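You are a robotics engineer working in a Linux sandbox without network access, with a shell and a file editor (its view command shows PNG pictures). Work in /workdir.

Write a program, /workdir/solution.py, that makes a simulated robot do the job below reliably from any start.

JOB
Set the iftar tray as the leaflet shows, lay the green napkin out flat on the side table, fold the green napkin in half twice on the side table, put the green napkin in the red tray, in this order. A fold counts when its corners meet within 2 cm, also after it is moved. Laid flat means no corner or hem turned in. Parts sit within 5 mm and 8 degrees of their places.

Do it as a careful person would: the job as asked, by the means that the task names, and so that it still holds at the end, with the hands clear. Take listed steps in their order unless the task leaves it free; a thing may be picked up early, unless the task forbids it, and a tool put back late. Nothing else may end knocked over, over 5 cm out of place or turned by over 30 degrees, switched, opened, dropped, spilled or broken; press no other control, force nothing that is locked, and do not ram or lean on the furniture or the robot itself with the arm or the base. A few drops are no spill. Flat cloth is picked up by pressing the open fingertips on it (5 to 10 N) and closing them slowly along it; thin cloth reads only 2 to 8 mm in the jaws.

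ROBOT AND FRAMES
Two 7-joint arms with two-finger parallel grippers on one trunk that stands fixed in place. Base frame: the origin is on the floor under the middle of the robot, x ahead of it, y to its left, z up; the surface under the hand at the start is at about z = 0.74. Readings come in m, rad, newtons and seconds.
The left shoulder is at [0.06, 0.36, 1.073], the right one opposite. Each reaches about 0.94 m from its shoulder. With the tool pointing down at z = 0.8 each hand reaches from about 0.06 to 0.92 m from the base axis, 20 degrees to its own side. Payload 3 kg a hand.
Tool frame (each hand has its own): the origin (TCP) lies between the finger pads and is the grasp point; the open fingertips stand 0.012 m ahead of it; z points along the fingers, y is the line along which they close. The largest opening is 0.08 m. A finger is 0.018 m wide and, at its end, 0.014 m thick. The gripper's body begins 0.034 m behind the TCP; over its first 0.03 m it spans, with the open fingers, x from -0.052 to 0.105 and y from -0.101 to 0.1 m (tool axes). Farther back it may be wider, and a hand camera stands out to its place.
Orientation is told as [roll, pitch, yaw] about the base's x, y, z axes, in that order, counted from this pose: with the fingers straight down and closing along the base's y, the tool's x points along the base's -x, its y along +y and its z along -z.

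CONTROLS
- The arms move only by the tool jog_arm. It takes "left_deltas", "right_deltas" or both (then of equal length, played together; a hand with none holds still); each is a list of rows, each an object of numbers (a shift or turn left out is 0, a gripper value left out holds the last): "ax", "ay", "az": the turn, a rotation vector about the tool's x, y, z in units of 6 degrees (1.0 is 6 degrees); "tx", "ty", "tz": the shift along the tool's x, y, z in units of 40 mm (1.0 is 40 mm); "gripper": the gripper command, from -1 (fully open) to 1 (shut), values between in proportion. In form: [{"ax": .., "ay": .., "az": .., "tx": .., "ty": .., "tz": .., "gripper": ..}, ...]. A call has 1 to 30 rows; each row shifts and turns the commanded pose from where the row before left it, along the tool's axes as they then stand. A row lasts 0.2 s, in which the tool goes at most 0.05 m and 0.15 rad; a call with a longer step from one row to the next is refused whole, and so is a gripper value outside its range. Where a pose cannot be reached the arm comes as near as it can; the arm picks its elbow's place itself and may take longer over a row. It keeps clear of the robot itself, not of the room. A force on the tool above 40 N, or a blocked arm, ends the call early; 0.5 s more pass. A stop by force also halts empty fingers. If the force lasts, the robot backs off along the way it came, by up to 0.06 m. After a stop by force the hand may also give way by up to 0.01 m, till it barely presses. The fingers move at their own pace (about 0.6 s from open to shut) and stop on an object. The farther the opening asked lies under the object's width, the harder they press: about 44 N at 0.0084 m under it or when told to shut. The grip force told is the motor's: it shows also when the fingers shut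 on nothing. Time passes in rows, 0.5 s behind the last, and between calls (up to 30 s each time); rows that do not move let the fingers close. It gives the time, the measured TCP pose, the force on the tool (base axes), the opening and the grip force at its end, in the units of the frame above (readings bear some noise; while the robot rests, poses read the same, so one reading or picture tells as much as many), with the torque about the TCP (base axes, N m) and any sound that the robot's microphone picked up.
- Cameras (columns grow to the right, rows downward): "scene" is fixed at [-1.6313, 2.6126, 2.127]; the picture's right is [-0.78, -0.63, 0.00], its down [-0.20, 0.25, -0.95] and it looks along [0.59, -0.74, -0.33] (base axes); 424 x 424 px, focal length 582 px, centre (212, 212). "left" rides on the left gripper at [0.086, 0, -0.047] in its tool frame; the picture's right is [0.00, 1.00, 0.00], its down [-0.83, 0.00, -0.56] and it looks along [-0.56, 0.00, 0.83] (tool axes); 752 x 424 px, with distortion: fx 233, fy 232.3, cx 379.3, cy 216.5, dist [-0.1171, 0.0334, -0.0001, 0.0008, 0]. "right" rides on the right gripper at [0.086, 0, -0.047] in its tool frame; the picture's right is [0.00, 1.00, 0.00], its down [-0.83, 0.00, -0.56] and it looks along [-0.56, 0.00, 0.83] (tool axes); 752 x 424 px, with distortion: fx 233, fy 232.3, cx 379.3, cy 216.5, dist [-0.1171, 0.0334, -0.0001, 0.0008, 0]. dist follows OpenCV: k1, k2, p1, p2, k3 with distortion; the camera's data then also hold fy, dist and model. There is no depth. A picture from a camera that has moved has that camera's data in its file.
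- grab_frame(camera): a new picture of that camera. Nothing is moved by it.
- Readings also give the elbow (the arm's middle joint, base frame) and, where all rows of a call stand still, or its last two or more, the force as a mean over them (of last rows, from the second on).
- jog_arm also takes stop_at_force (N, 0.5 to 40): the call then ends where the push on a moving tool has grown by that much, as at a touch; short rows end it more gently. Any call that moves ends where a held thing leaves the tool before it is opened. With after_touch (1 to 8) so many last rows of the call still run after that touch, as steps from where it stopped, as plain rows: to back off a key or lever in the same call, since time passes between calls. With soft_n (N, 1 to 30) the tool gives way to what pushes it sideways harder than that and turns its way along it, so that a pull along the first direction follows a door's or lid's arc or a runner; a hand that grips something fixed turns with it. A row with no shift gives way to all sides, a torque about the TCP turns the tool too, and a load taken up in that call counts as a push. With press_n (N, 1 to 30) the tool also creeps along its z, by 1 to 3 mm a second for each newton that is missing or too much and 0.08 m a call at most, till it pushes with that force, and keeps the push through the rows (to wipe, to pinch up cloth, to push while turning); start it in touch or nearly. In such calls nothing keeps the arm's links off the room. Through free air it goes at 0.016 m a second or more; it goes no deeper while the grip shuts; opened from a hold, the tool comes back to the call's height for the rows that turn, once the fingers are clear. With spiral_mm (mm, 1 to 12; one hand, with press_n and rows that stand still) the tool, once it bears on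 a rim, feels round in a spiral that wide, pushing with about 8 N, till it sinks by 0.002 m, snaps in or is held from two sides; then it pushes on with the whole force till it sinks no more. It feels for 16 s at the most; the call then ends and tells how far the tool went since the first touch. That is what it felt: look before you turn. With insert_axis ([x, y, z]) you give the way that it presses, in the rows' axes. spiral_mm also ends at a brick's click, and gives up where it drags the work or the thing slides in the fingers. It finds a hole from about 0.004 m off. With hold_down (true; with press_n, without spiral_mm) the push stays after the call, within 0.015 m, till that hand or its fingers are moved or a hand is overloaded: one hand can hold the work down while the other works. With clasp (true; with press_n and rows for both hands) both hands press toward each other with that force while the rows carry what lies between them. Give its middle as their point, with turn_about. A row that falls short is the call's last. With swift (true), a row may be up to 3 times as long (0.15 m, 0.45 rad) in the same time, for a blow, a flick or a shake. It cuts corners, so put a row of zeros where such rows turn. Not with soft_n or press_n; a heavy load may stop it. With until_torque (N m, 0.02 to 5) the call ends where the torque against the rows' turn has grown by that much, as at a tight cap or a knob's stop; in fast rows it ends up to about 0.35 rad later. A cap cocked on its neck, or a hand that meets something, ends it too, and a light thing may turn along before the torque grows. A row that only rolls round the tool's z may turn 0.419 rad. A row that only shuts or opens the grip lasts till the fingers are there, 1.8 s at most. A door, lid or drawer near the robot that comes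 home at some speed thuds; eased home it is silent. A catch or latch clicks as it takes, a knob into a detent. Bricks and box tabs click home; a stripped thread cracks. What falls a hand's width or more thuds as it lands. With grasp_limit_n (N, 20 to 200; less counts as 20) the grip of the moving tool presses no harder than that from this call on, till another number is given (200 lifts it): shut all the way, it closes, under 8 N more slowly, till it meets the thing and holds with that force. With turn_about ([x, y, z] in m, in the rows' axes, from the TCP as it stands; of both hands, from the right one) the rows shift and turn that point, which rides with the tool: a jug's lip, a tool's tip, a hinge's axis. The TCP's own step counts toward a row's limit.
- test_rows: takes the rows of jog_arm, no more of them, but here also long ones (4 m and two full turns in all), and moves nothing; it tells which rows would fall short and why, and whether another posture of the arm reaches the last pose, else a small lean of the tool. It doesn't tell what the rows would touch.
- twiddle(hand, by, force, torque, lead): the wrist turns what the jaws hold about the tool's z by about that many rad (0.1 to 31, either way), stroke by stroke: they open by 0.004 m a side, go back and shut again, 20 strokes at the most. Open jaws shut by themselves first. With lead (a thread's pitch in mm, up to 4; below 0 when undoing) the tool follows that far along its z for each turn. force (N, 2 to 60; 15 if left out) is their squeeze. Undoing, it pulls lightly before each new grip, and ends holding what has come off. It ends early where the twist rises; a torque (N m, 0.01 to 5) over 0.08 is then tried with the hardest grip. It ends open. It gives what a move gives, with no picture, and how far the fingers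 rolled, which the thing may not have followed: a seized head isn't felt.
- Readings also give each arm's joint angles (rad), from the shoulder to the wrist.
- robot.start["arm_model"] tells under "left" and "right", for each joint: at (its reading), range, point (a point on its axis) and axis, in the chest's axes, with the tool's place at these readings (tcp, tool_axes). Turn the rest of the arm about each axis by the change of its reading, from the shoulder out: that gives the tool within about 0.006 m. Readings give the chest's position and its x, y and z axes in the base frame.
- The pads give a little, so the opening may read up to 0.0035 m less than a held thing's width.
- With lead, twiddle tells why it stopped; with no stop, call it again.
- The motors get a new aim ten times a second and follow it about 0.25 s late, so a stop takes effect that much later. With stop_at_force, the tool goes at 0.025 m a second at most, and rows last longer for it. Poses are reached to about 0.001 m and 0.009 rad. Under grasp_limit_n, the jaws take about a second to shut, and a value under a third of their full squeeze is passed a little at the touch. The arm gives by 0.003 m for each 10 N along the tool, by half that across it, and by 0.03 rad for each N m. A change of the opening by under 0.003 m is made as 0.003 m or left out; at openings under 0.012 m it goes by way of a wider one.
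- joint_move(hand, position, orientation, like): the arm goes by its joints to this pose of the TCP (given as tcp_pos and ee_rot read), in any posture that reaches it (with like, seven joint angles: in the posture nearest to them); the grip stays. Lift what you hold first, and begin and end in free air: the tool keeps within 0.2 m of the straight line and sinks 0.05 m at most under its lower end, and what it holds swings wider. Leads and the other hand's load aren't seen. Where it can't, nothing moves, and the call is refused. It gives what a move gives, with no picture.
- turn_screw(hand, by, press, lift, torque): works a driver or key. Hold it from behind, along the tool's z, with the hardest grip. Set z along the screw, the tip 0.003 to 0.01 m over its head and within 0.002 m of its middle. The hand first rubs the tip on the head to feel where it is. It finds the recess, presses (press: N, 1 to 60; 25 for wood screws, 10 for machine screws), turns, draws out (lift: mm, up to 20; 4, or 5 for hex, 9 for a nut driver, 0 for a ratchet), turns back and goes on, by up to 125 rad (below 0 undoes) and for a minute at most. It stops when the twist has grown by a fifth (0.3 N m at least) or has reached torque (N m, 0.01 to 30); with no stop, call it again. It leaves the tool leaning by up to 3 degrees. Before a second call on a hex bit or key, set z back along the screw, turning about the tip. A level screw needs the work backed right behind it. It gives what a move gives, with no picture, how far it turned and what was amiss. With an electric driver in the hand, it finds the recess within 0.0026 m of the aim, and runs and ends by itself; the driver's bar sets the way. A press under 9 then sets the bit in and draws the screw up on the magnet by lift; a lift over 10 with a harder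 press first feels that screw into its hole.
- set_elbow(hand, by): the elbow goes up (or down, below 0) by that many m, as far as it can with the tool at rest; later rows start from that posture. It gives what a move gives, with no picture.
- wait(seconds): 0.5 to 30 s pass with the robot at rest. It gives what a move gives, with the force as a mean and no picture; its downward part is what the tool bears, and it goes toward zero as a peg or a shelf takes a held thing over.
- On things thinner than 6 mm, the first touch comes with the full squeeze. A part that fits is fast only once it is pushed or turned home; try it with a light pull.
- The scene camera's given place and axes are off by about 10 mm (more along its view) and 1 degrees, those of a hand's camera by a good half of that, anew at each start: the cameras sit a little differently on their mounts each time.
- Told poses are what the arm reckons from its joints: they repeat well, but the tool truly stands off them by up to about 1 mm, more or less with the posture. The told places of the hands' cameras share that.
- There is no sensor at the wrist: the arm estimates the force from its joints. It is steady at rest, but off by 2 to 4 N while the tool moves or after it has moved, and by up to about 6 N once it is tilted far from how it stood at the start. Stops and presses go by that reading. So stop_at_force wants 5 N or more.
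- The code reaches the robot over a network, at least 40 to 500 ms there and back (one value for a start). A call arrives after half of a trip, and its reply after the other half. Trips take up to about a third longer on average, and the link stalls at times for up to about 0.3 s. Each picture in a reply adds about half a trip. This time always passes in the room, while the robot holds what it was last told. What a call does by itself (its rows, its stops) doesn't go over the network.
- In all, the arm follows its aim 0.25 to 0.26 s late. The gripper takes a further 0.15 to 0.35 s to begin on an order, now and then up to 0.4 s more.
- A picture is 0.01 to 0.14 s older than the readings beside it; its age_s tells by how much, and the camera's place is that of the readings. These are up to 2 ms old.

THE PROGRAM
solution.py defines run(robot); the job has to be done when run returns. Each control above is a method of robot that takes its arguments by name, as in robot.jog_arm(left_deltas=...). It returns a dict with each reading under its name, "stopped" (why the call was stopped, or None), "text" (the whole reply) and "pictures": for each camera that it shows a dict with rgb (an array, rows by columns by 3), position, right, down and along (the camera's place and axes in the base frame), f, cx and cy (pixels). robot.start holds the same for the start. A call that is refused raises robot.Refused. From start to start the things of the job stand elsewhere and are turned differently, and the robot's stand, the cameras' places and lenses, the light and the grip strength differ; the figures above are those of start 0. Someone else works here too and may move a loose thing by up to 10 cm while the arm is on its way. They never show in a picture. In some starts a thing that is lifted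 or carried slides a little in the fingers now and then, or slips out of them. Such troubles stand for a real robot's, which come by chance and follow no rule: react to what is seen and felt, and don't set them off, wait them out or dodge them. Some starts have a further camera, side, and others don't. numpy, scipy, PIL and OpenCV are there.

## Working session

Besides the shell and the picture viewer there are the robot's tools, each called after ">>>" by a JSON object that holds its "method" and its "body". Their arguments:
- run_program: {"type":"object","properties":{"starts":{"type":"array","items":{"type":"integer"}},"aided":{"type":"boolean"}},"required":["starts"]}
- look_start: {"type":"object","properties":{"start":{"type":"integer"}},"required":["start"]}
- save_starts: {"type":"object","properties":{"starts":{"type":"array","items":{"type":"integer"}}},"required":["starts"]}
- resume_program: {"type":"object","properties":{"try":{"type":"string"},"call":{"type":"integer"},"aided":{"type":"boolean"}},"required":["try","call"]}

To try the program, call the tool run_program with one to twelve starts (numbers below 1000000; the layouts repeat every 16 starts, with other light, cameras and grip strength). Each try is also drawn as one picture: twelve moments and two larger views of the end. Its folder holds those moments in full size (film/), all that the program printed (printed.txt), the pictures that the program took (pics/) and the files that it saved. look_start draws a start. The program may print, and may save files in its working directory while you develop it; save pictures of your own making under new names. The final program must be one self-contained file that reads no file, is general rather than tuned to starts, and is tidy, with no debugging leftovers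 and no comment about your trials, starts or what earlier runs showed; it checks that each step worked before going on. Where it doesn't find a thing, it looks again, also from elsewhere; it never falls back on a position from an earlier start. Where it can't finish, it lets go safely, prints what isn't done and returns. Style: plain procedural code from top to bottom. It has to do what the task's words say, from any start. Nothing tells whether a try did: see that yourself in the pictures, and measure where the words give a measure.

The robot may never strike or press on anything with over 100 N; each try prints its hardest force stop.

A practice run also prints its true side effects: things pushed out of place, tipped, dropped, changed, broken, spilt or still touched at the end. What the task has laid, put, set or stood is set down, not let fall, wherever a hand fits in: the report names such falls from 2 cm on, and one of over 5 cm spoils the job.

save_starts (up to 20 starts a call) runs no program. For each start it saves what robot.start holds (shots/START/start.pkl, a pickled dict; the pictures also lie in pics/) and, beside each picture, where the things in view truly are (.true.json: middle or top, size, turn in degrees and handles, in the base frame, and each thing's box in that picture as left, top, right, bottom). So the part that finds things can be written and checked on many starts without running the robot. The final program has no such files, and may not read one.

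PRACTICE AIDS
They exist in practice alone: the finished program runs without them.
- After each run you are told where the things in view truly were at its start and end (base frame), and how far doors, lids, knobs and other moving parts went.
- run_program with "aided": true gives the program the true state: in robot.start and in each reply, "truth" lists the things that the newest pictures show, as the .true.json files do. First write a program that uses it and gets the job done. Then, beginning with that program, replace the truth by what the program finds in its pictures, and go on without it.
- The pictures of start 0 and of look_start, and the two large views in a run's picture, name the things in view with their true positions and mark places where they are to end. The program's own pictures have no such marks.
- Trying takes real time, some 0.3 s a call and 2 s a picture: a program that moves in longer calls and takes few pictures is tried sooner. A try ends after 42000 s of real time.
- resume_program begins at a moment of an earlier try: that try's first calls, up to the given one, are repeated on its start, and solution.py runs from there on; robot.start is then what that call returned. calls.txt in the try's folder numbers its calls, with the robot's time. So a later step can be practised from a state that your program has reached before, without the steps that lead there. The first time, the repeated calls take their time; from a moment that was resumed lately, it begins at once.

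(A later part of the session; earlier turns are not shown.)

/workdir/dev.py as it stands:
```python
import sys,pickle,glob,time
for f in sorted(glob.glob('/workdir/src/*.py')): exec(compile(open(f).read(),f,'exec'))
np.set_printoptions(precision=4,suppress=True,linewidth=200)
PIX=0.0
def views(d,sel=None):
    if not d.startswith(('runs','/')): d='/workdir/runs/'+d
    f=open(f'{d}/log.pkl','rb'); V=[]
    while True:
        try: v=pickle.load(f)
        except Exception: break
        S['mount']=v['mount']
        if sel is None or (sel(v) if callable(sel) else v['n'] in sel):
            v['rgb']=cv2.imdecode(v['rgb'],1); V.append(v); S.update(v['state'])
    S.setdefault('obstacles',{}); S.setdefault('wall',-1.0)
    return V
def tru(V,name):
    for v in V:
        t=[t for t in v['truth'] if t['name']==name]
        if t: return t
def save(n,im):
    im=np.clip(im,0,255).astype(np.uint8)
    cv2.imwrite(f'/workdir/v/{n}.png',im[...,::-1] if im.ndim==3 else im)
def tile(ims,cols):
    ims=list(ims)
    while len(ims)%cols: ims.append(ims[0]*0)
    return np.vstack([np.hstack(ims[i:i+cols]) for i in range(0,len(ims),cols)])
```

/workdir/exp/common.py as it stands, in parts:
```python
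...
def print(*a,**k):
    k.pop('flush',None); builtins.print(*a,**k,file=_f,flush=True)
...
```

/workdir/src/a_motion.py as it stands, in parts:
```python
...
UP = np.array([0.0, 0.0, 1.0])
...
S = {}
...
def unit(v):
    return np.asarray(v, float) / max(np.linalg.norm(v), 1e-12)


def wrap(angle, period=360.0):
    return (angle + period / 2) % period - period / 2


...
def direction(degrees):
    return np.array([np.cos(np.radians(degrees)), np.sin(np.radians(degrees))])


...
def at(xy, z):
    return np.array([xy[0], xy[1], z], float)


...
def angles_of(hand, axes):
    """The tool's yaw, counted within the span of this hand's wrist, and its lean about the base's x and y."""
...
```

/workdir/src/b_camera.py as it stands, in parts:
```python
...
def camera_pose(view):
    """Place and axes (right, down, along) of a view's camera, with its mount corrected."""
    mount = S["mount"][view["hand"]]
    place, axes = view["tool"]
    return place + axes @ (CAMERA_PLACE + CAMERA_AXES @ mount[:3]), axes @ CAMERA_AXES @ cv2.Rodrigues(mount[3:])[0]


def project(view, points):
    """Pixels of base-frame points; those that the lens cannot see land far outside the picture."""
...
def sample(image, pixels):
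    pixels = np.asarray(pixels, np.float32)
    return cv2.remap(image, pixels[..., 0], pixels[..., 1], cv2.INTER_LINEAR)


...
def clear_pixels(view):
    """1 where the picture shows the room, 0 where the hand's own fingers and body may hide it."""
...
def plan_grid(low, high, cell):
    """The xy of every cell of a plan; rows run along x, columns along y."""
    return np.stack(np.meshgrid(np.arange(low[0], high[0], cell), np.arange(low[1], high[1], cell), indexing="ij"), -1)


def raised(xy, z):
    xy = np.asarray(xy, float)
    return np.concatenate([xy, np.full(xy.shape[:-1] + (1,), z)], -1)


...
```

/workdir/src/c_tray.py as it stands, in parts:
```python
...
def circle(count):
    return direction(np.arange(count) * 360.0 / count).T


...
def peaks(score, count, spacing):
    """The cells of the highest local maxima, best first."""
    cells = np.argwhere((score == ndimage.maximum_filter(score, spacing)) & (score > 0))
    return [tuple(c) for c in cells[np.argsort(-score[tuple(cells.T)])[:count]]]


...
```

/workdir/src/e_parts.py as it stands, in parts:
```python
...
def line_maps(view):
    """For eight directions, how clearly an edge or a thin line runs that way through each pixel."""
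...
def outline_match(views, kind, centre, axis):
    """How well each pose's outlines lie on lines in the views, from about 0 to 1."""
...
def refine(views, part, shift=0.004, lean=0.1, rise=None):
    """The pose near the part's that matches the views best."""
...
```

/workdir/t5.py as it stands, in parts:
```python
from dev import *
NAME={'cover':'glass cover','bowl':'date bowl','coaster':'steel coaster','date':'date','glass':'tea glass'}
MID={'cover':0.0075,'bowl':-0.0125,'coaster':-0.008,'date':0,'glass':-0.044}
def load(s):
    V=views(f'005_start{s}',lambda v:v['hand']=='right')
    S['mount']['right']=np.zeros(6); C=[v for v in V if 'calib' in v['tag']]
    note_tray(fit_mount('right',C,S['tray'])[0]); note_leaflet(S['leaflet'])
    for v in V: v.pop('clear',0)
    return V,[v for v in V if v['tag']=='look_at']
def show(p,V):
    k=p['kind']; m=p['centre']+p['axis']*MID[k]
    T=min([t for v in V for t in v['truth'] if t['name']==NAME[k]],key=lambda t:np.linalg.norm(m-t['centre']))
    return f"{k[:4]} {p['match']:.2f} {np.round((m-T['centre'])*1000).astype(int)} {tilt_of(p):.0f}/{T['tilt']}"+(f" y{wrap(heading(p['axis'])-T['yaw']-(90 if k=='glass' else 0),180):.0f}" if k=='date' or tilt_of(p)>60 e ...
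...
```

View /workdir/v/a.png

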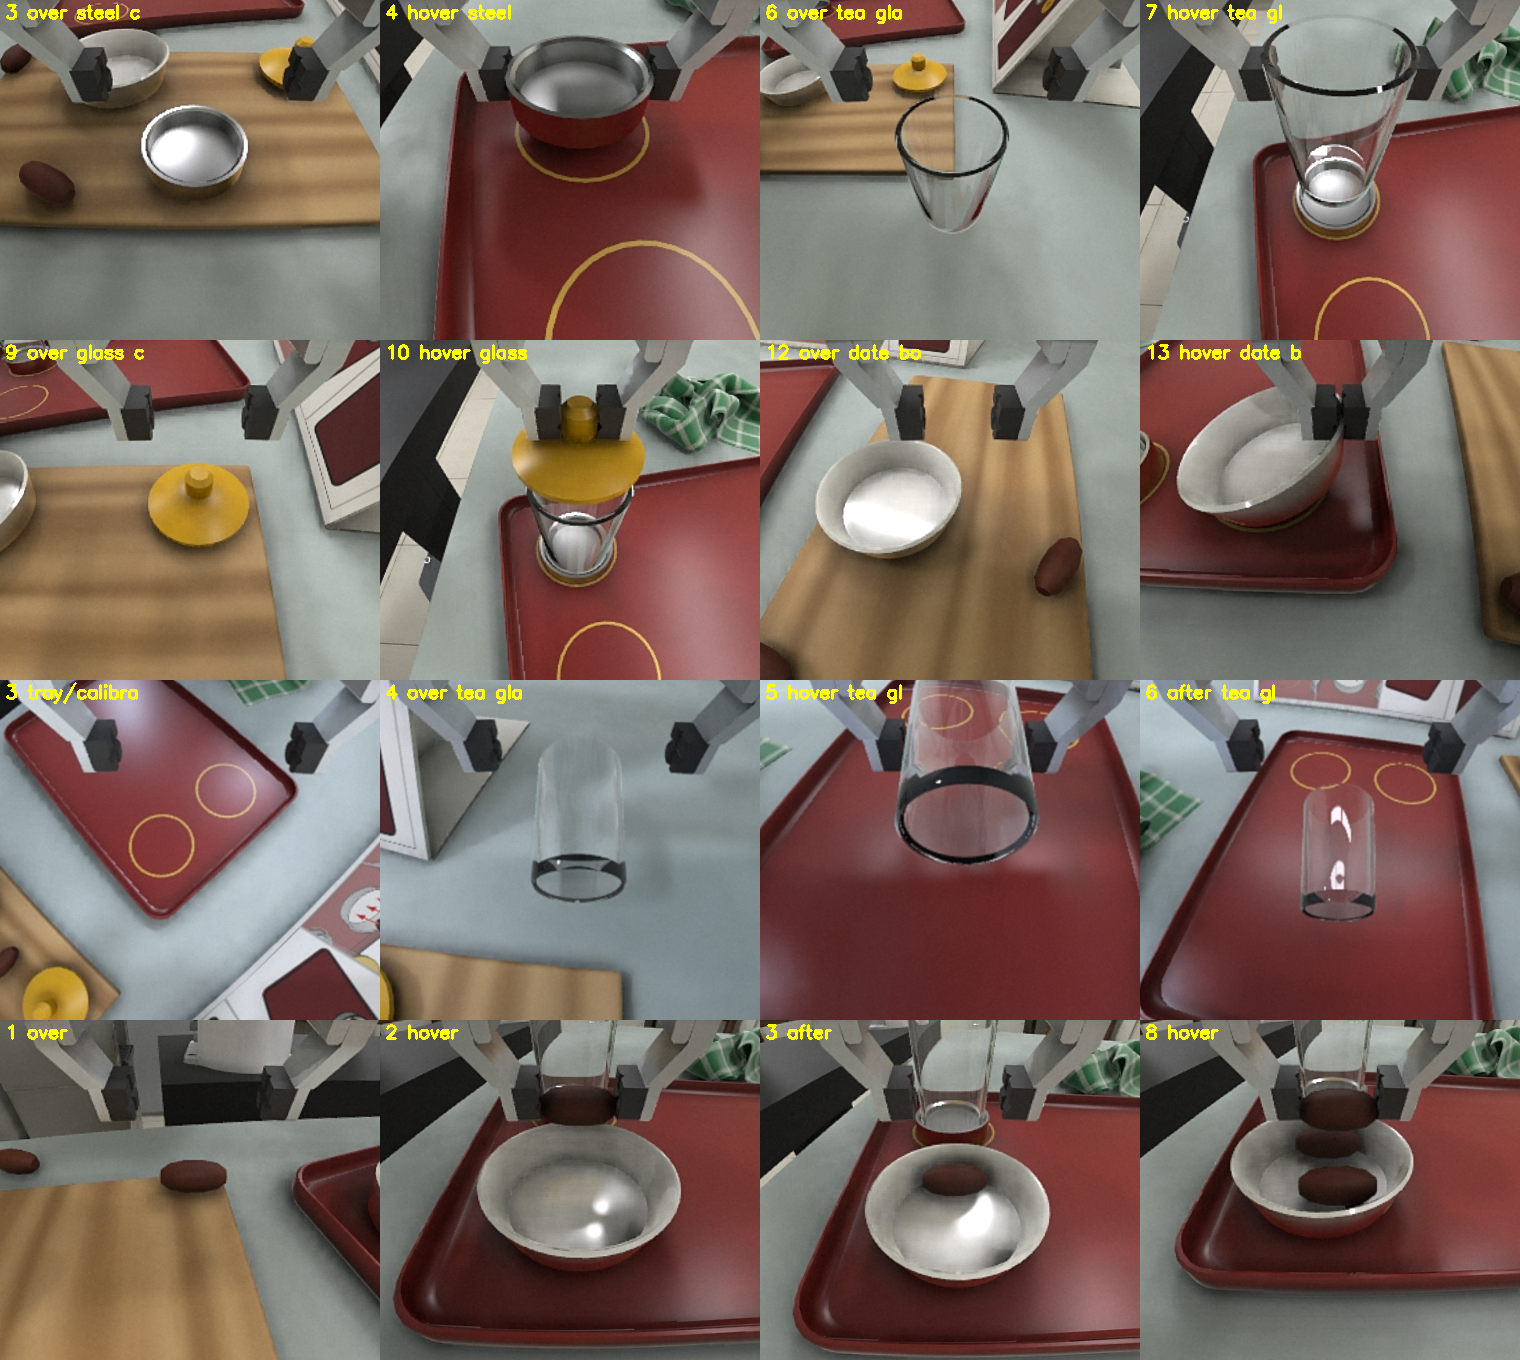

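```bash
cd /workdir
python3 - <<'E'
from t5 import *
ims=[]
for s in (0,4,8,9,10,11,14):
    V,W=load(s)
    g=tru(V,'tea glass')[0]
    for v in [V[0]]+W[:7]:
        p=project(v,np.array(g['centre']))
        im=cv2.getRectSubPix(v['rgb'],(150,150),tuple(map(float,np.clip(p,-200,900))))
        cv2.putText(im,f"{s}:{v['n']}",(3,12),0,0.4,(255,255,0),1); ims.append(im)
    if s==0: print([(v['n'],v['tool'][0].round(2),angles_of('right',v['tool'][1]).round()) for v in W])
save('a',tile(ims,8))
E
```

```text
[(9, array([ 0.53, -0.53,  0.98]), array([ 90., -30.,  -0.])), (10, array([ 0.61, -0.56,  0.98]), array([-0.,  0., 30.])), (11, array([ 0.75, -0.53,  0.93]), array([ 60., -18.,  10.])), (12, array([ 0.74, -0.48,  0.93]), array([-40.,  13.,  16.])), (13, array([ 0.68, -0.45,  0.9 ]), array([-0., -0., 35.])), (14, array([ 0.57, -0.55,  0.89]), array([-0., -0., 35.])), (15, array([ 0.51, -0.47,  0.89]), array([-0., -0., 35.]))]
```

View /workdir/v/a.png

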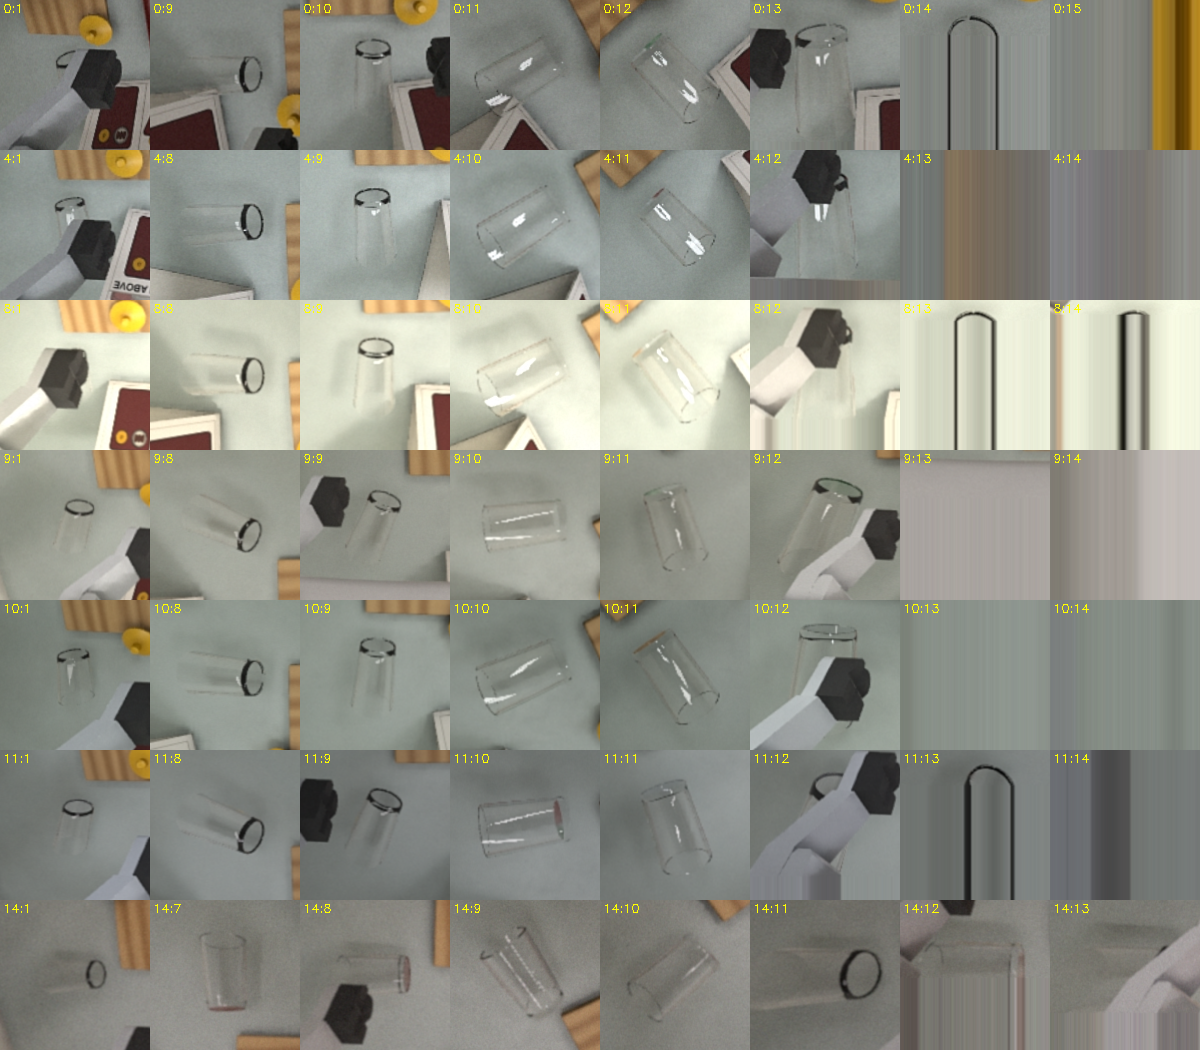

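```bash
cd /workdir && cat > t14.py <<'E'
from t5 import *
def faint_lines(view):
    rgb = cv2.GaussianBlur(view["rgb"].astype(np.float32), (0, 0), 1.2)
    tint = 150 * (rgb[..., :2] - rgb[..., 1:]) / (cv2.GaussianBlur(rgb.max(2), (0, 0), 6)[..., None] + 10)
    plain = (cv2.morphologyEx(tint, cv2.MORPH_GRADIENT, np.ones((11, 11))).max(2) < 20) & (cv2.erode(clear_pixels(view),np.ones((7,7))) > 0)
    plain = plain.astype(np.uint8)
    sheet = project(view, S["obstacles"]["leaflet"])
    cv2.fillConvexPoly(plain, cv2.convexHull(np.clip(sheet, -30, np.array(plain.shape[::-1]) + 30).astype(np.int32)), 0)
    return np.maximum(line_maps(view).max(0).astype(np.float32) - 0.25, 0) * plain
ims=[]
for s in (0,4,8,9,10,11,14):
    V,W=load(s); W=W[:3]
    g=tru(V,'tea glass')[0]
    lo,hi=np.array([0.3,S['tray'][1]-0.58]),np.array([0.88,S['tray'][1]-0.1])
    grid=plan_grid(lo,hi,0.002); total,seen=0,0.5
    for v in W:
        px=project(v,raised(grid,0.767))
        total=total+cv2.GaussianBlur(sample(faint_lines(v),px),(0,0),10); seen=seen+cv2.GaussianBlur(sample(clear_pixels(v),px).astype(np.float32),(0,0),10)
    sc=total/seen; im=np.dstack([sc/sc.max()*255]*3).astype(np.uint8)
    c=((g['centre'][:2]-lo)/0.002).astype(int); cv2.circle(im,(int(c[1]),int(c[0])),20,(255,0,0),1)
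    a=cv2.resize(np.dstack([faint_lines(W[1])*700]*3)*0.8+W[1]['rgb']*0.3,(500,280))
    ims.append(np.hstack([cv2.resize(im,(240,280)),a]))
    ax=unit(at(direction(g['yaw']+90),0.057)); p={'kind':'glass','centre':g['centre']+ax*0.044,'axis':ax}
    print(s,show(refine(W,p,0.002,0.03),V),[round(outline_match([v],'glass',p['centre'][None],ax[None])[0],2) for v in W])
save('a',tile(ims,2))
E
python3 t14.py
```

```text
0 glas 0.23 [-1 -2  2] 87/87 y-1 [np.float64(0.24), np.float64(0.21), np.float64(0.14)]
4 glas 0.28 [ 3  0 -5] 86/87 y0 [np.float64(0.3), np.float64(0.29), np.float64(0.19)]
8 glas 0.32 [0 0 0] 85/87 y6 [np.float64(0.28), np.float64(0.26), np.float64(0.23)]
9 glas 0.25 [2 1 2] 92/87 y2 [np.float64(0.18), np.float64(0.17), np.float64(0.14)]
10 glas 0.28 [ 1  1 -1] 85/87 y-3 [np.float64(0.23), np.float64(0.24), np.float64(0.24)]
11 glas 0.28 [1 1 0] 86/87 y-2 [np.float64(0.25), np.float64(0.25), np.float64(0.24)]
14 glas 0.20 [ 3 -1 -1] 86/87 y-7 [np.float64(0.12), np.float64(0.12), np.float64(0.03)]
```

View /workdir/v/a.png

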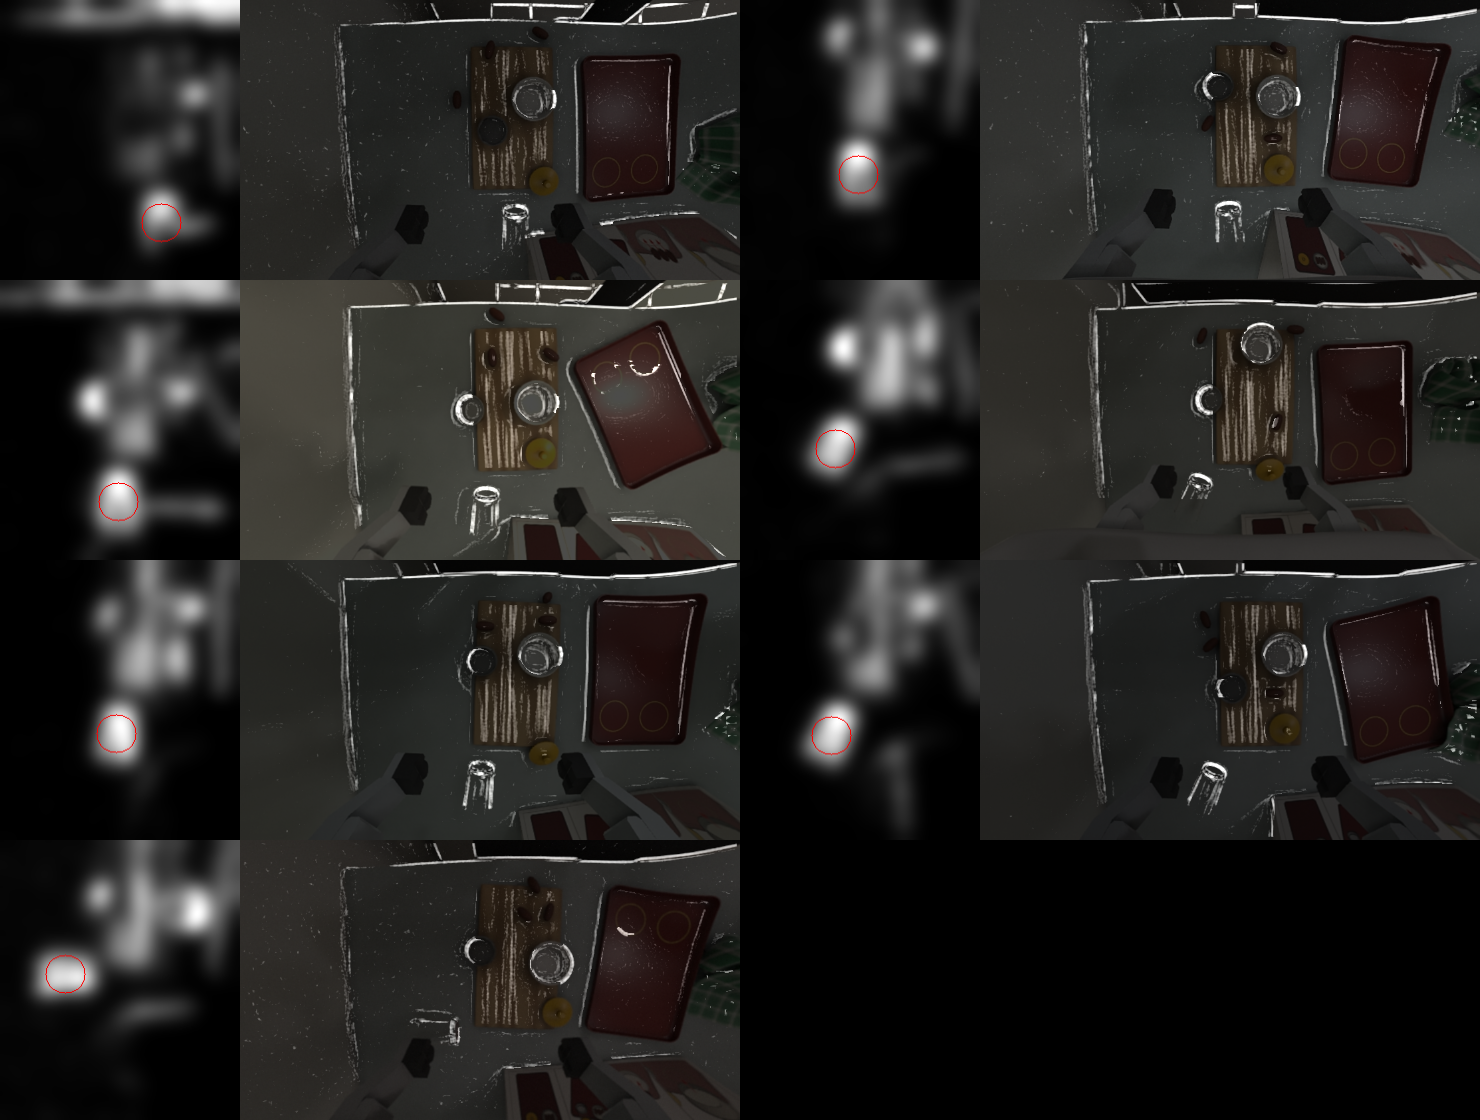

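```bash
cd /workdir && cat > t15.py <<'E'
from t5 import *
import t5,dev
R=np.arange(0.002,0.046,0.0005); 
Z={'coaster':np.arange(-.02,.006,.0005),'bowl':np.arange(-.028,.006,.0005),'cover':np.arange(-.012,.03,.0005),'glass':np.arange(-.095,.006,.001)}
acc={k:0 for k in Z}; n={k:0 for k in Z}
for s in (0,2,3,4,6,7,11,14):
    V,W=load(s)
    for k in Z:
        t=tru(V,NAME[k])[0]
        if t['tilt']>2: continue
        c=np.array(t['centre'])-UP*MID[k]
        for v in W:
            if np.linalg.norm(camera_pose(v)[0]-c)>0.26: continue
            P=c+raised(circle(36)[np.r_[:36,0]],0)[None,None]*R[None,:,None,None]+Z[k][:,None,None,None]*UP
            px=project(v,P); m=(px[:,:,1:]+px[:,:,:-1])/2; w=px[:,:,1:]-px[:,:,:-1]
            l=np.round(np.arctan2(w[...,1],w[...,0])*8/np.pi).astype(int)%8
            m=np.clip(np.round(m).astype(int),0,[751,423])
            acc[k]=acc[k]+line_maps(v)[l,m[...,1],m[...,0]].astype(float).mean(2); n[k]+=1
ims=[]
for k in Z:
    a=acc[k]/n[k]; print(k,n[k],[(round(R[j],4),round(Z[k][i],4),round(a[i,j],2)) for i,j in peaks(a,5,5)])
    ims.append(cv2.resize(np.clip(a[::-1]*600,0,255),(352,300),interpolation=cv2.INTER_NEAREST))
save('a',np.hstack(ims))
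E
python3 t15.py | sed 's/np.float64//g'
```

```text
coaster 20 [((0.027), (-0.005), (0.49)), ((0.0285), (-0.017), (0.36)), ((0.0345), (-0.0185), (0.21)), ((0.018), (-0.009), (0.19)), ((0.0355), (0.002), (0.13))]
bowl 20 [((0.042), (-0.0015), (0.56)), ((0.034), (-0.019), (0.32)), ((0.034), (-0.0175), (0.32)), ((0.04), (-0.023), (0.25)), ((0.0325), (-0.0035), (0.24))]
cover 9 [((0.031), (0.0005), (0.51)), ((0.03), (0.025), (0.28)), ((0.03), (0.0265), (0.28)), ((0.0045), (0.025), (0.24)), ((0.0055), (0.02), (0.23))]
glass 20 [((0.0275), (-0.001), (0.5)), ((0.0235), (-0.085), (0.22)), ((0.026), (-0.075), (0.15)), ((0.038), (-0.021), (0.11)), ((0.0095), (-0.052), (0.09))]
```

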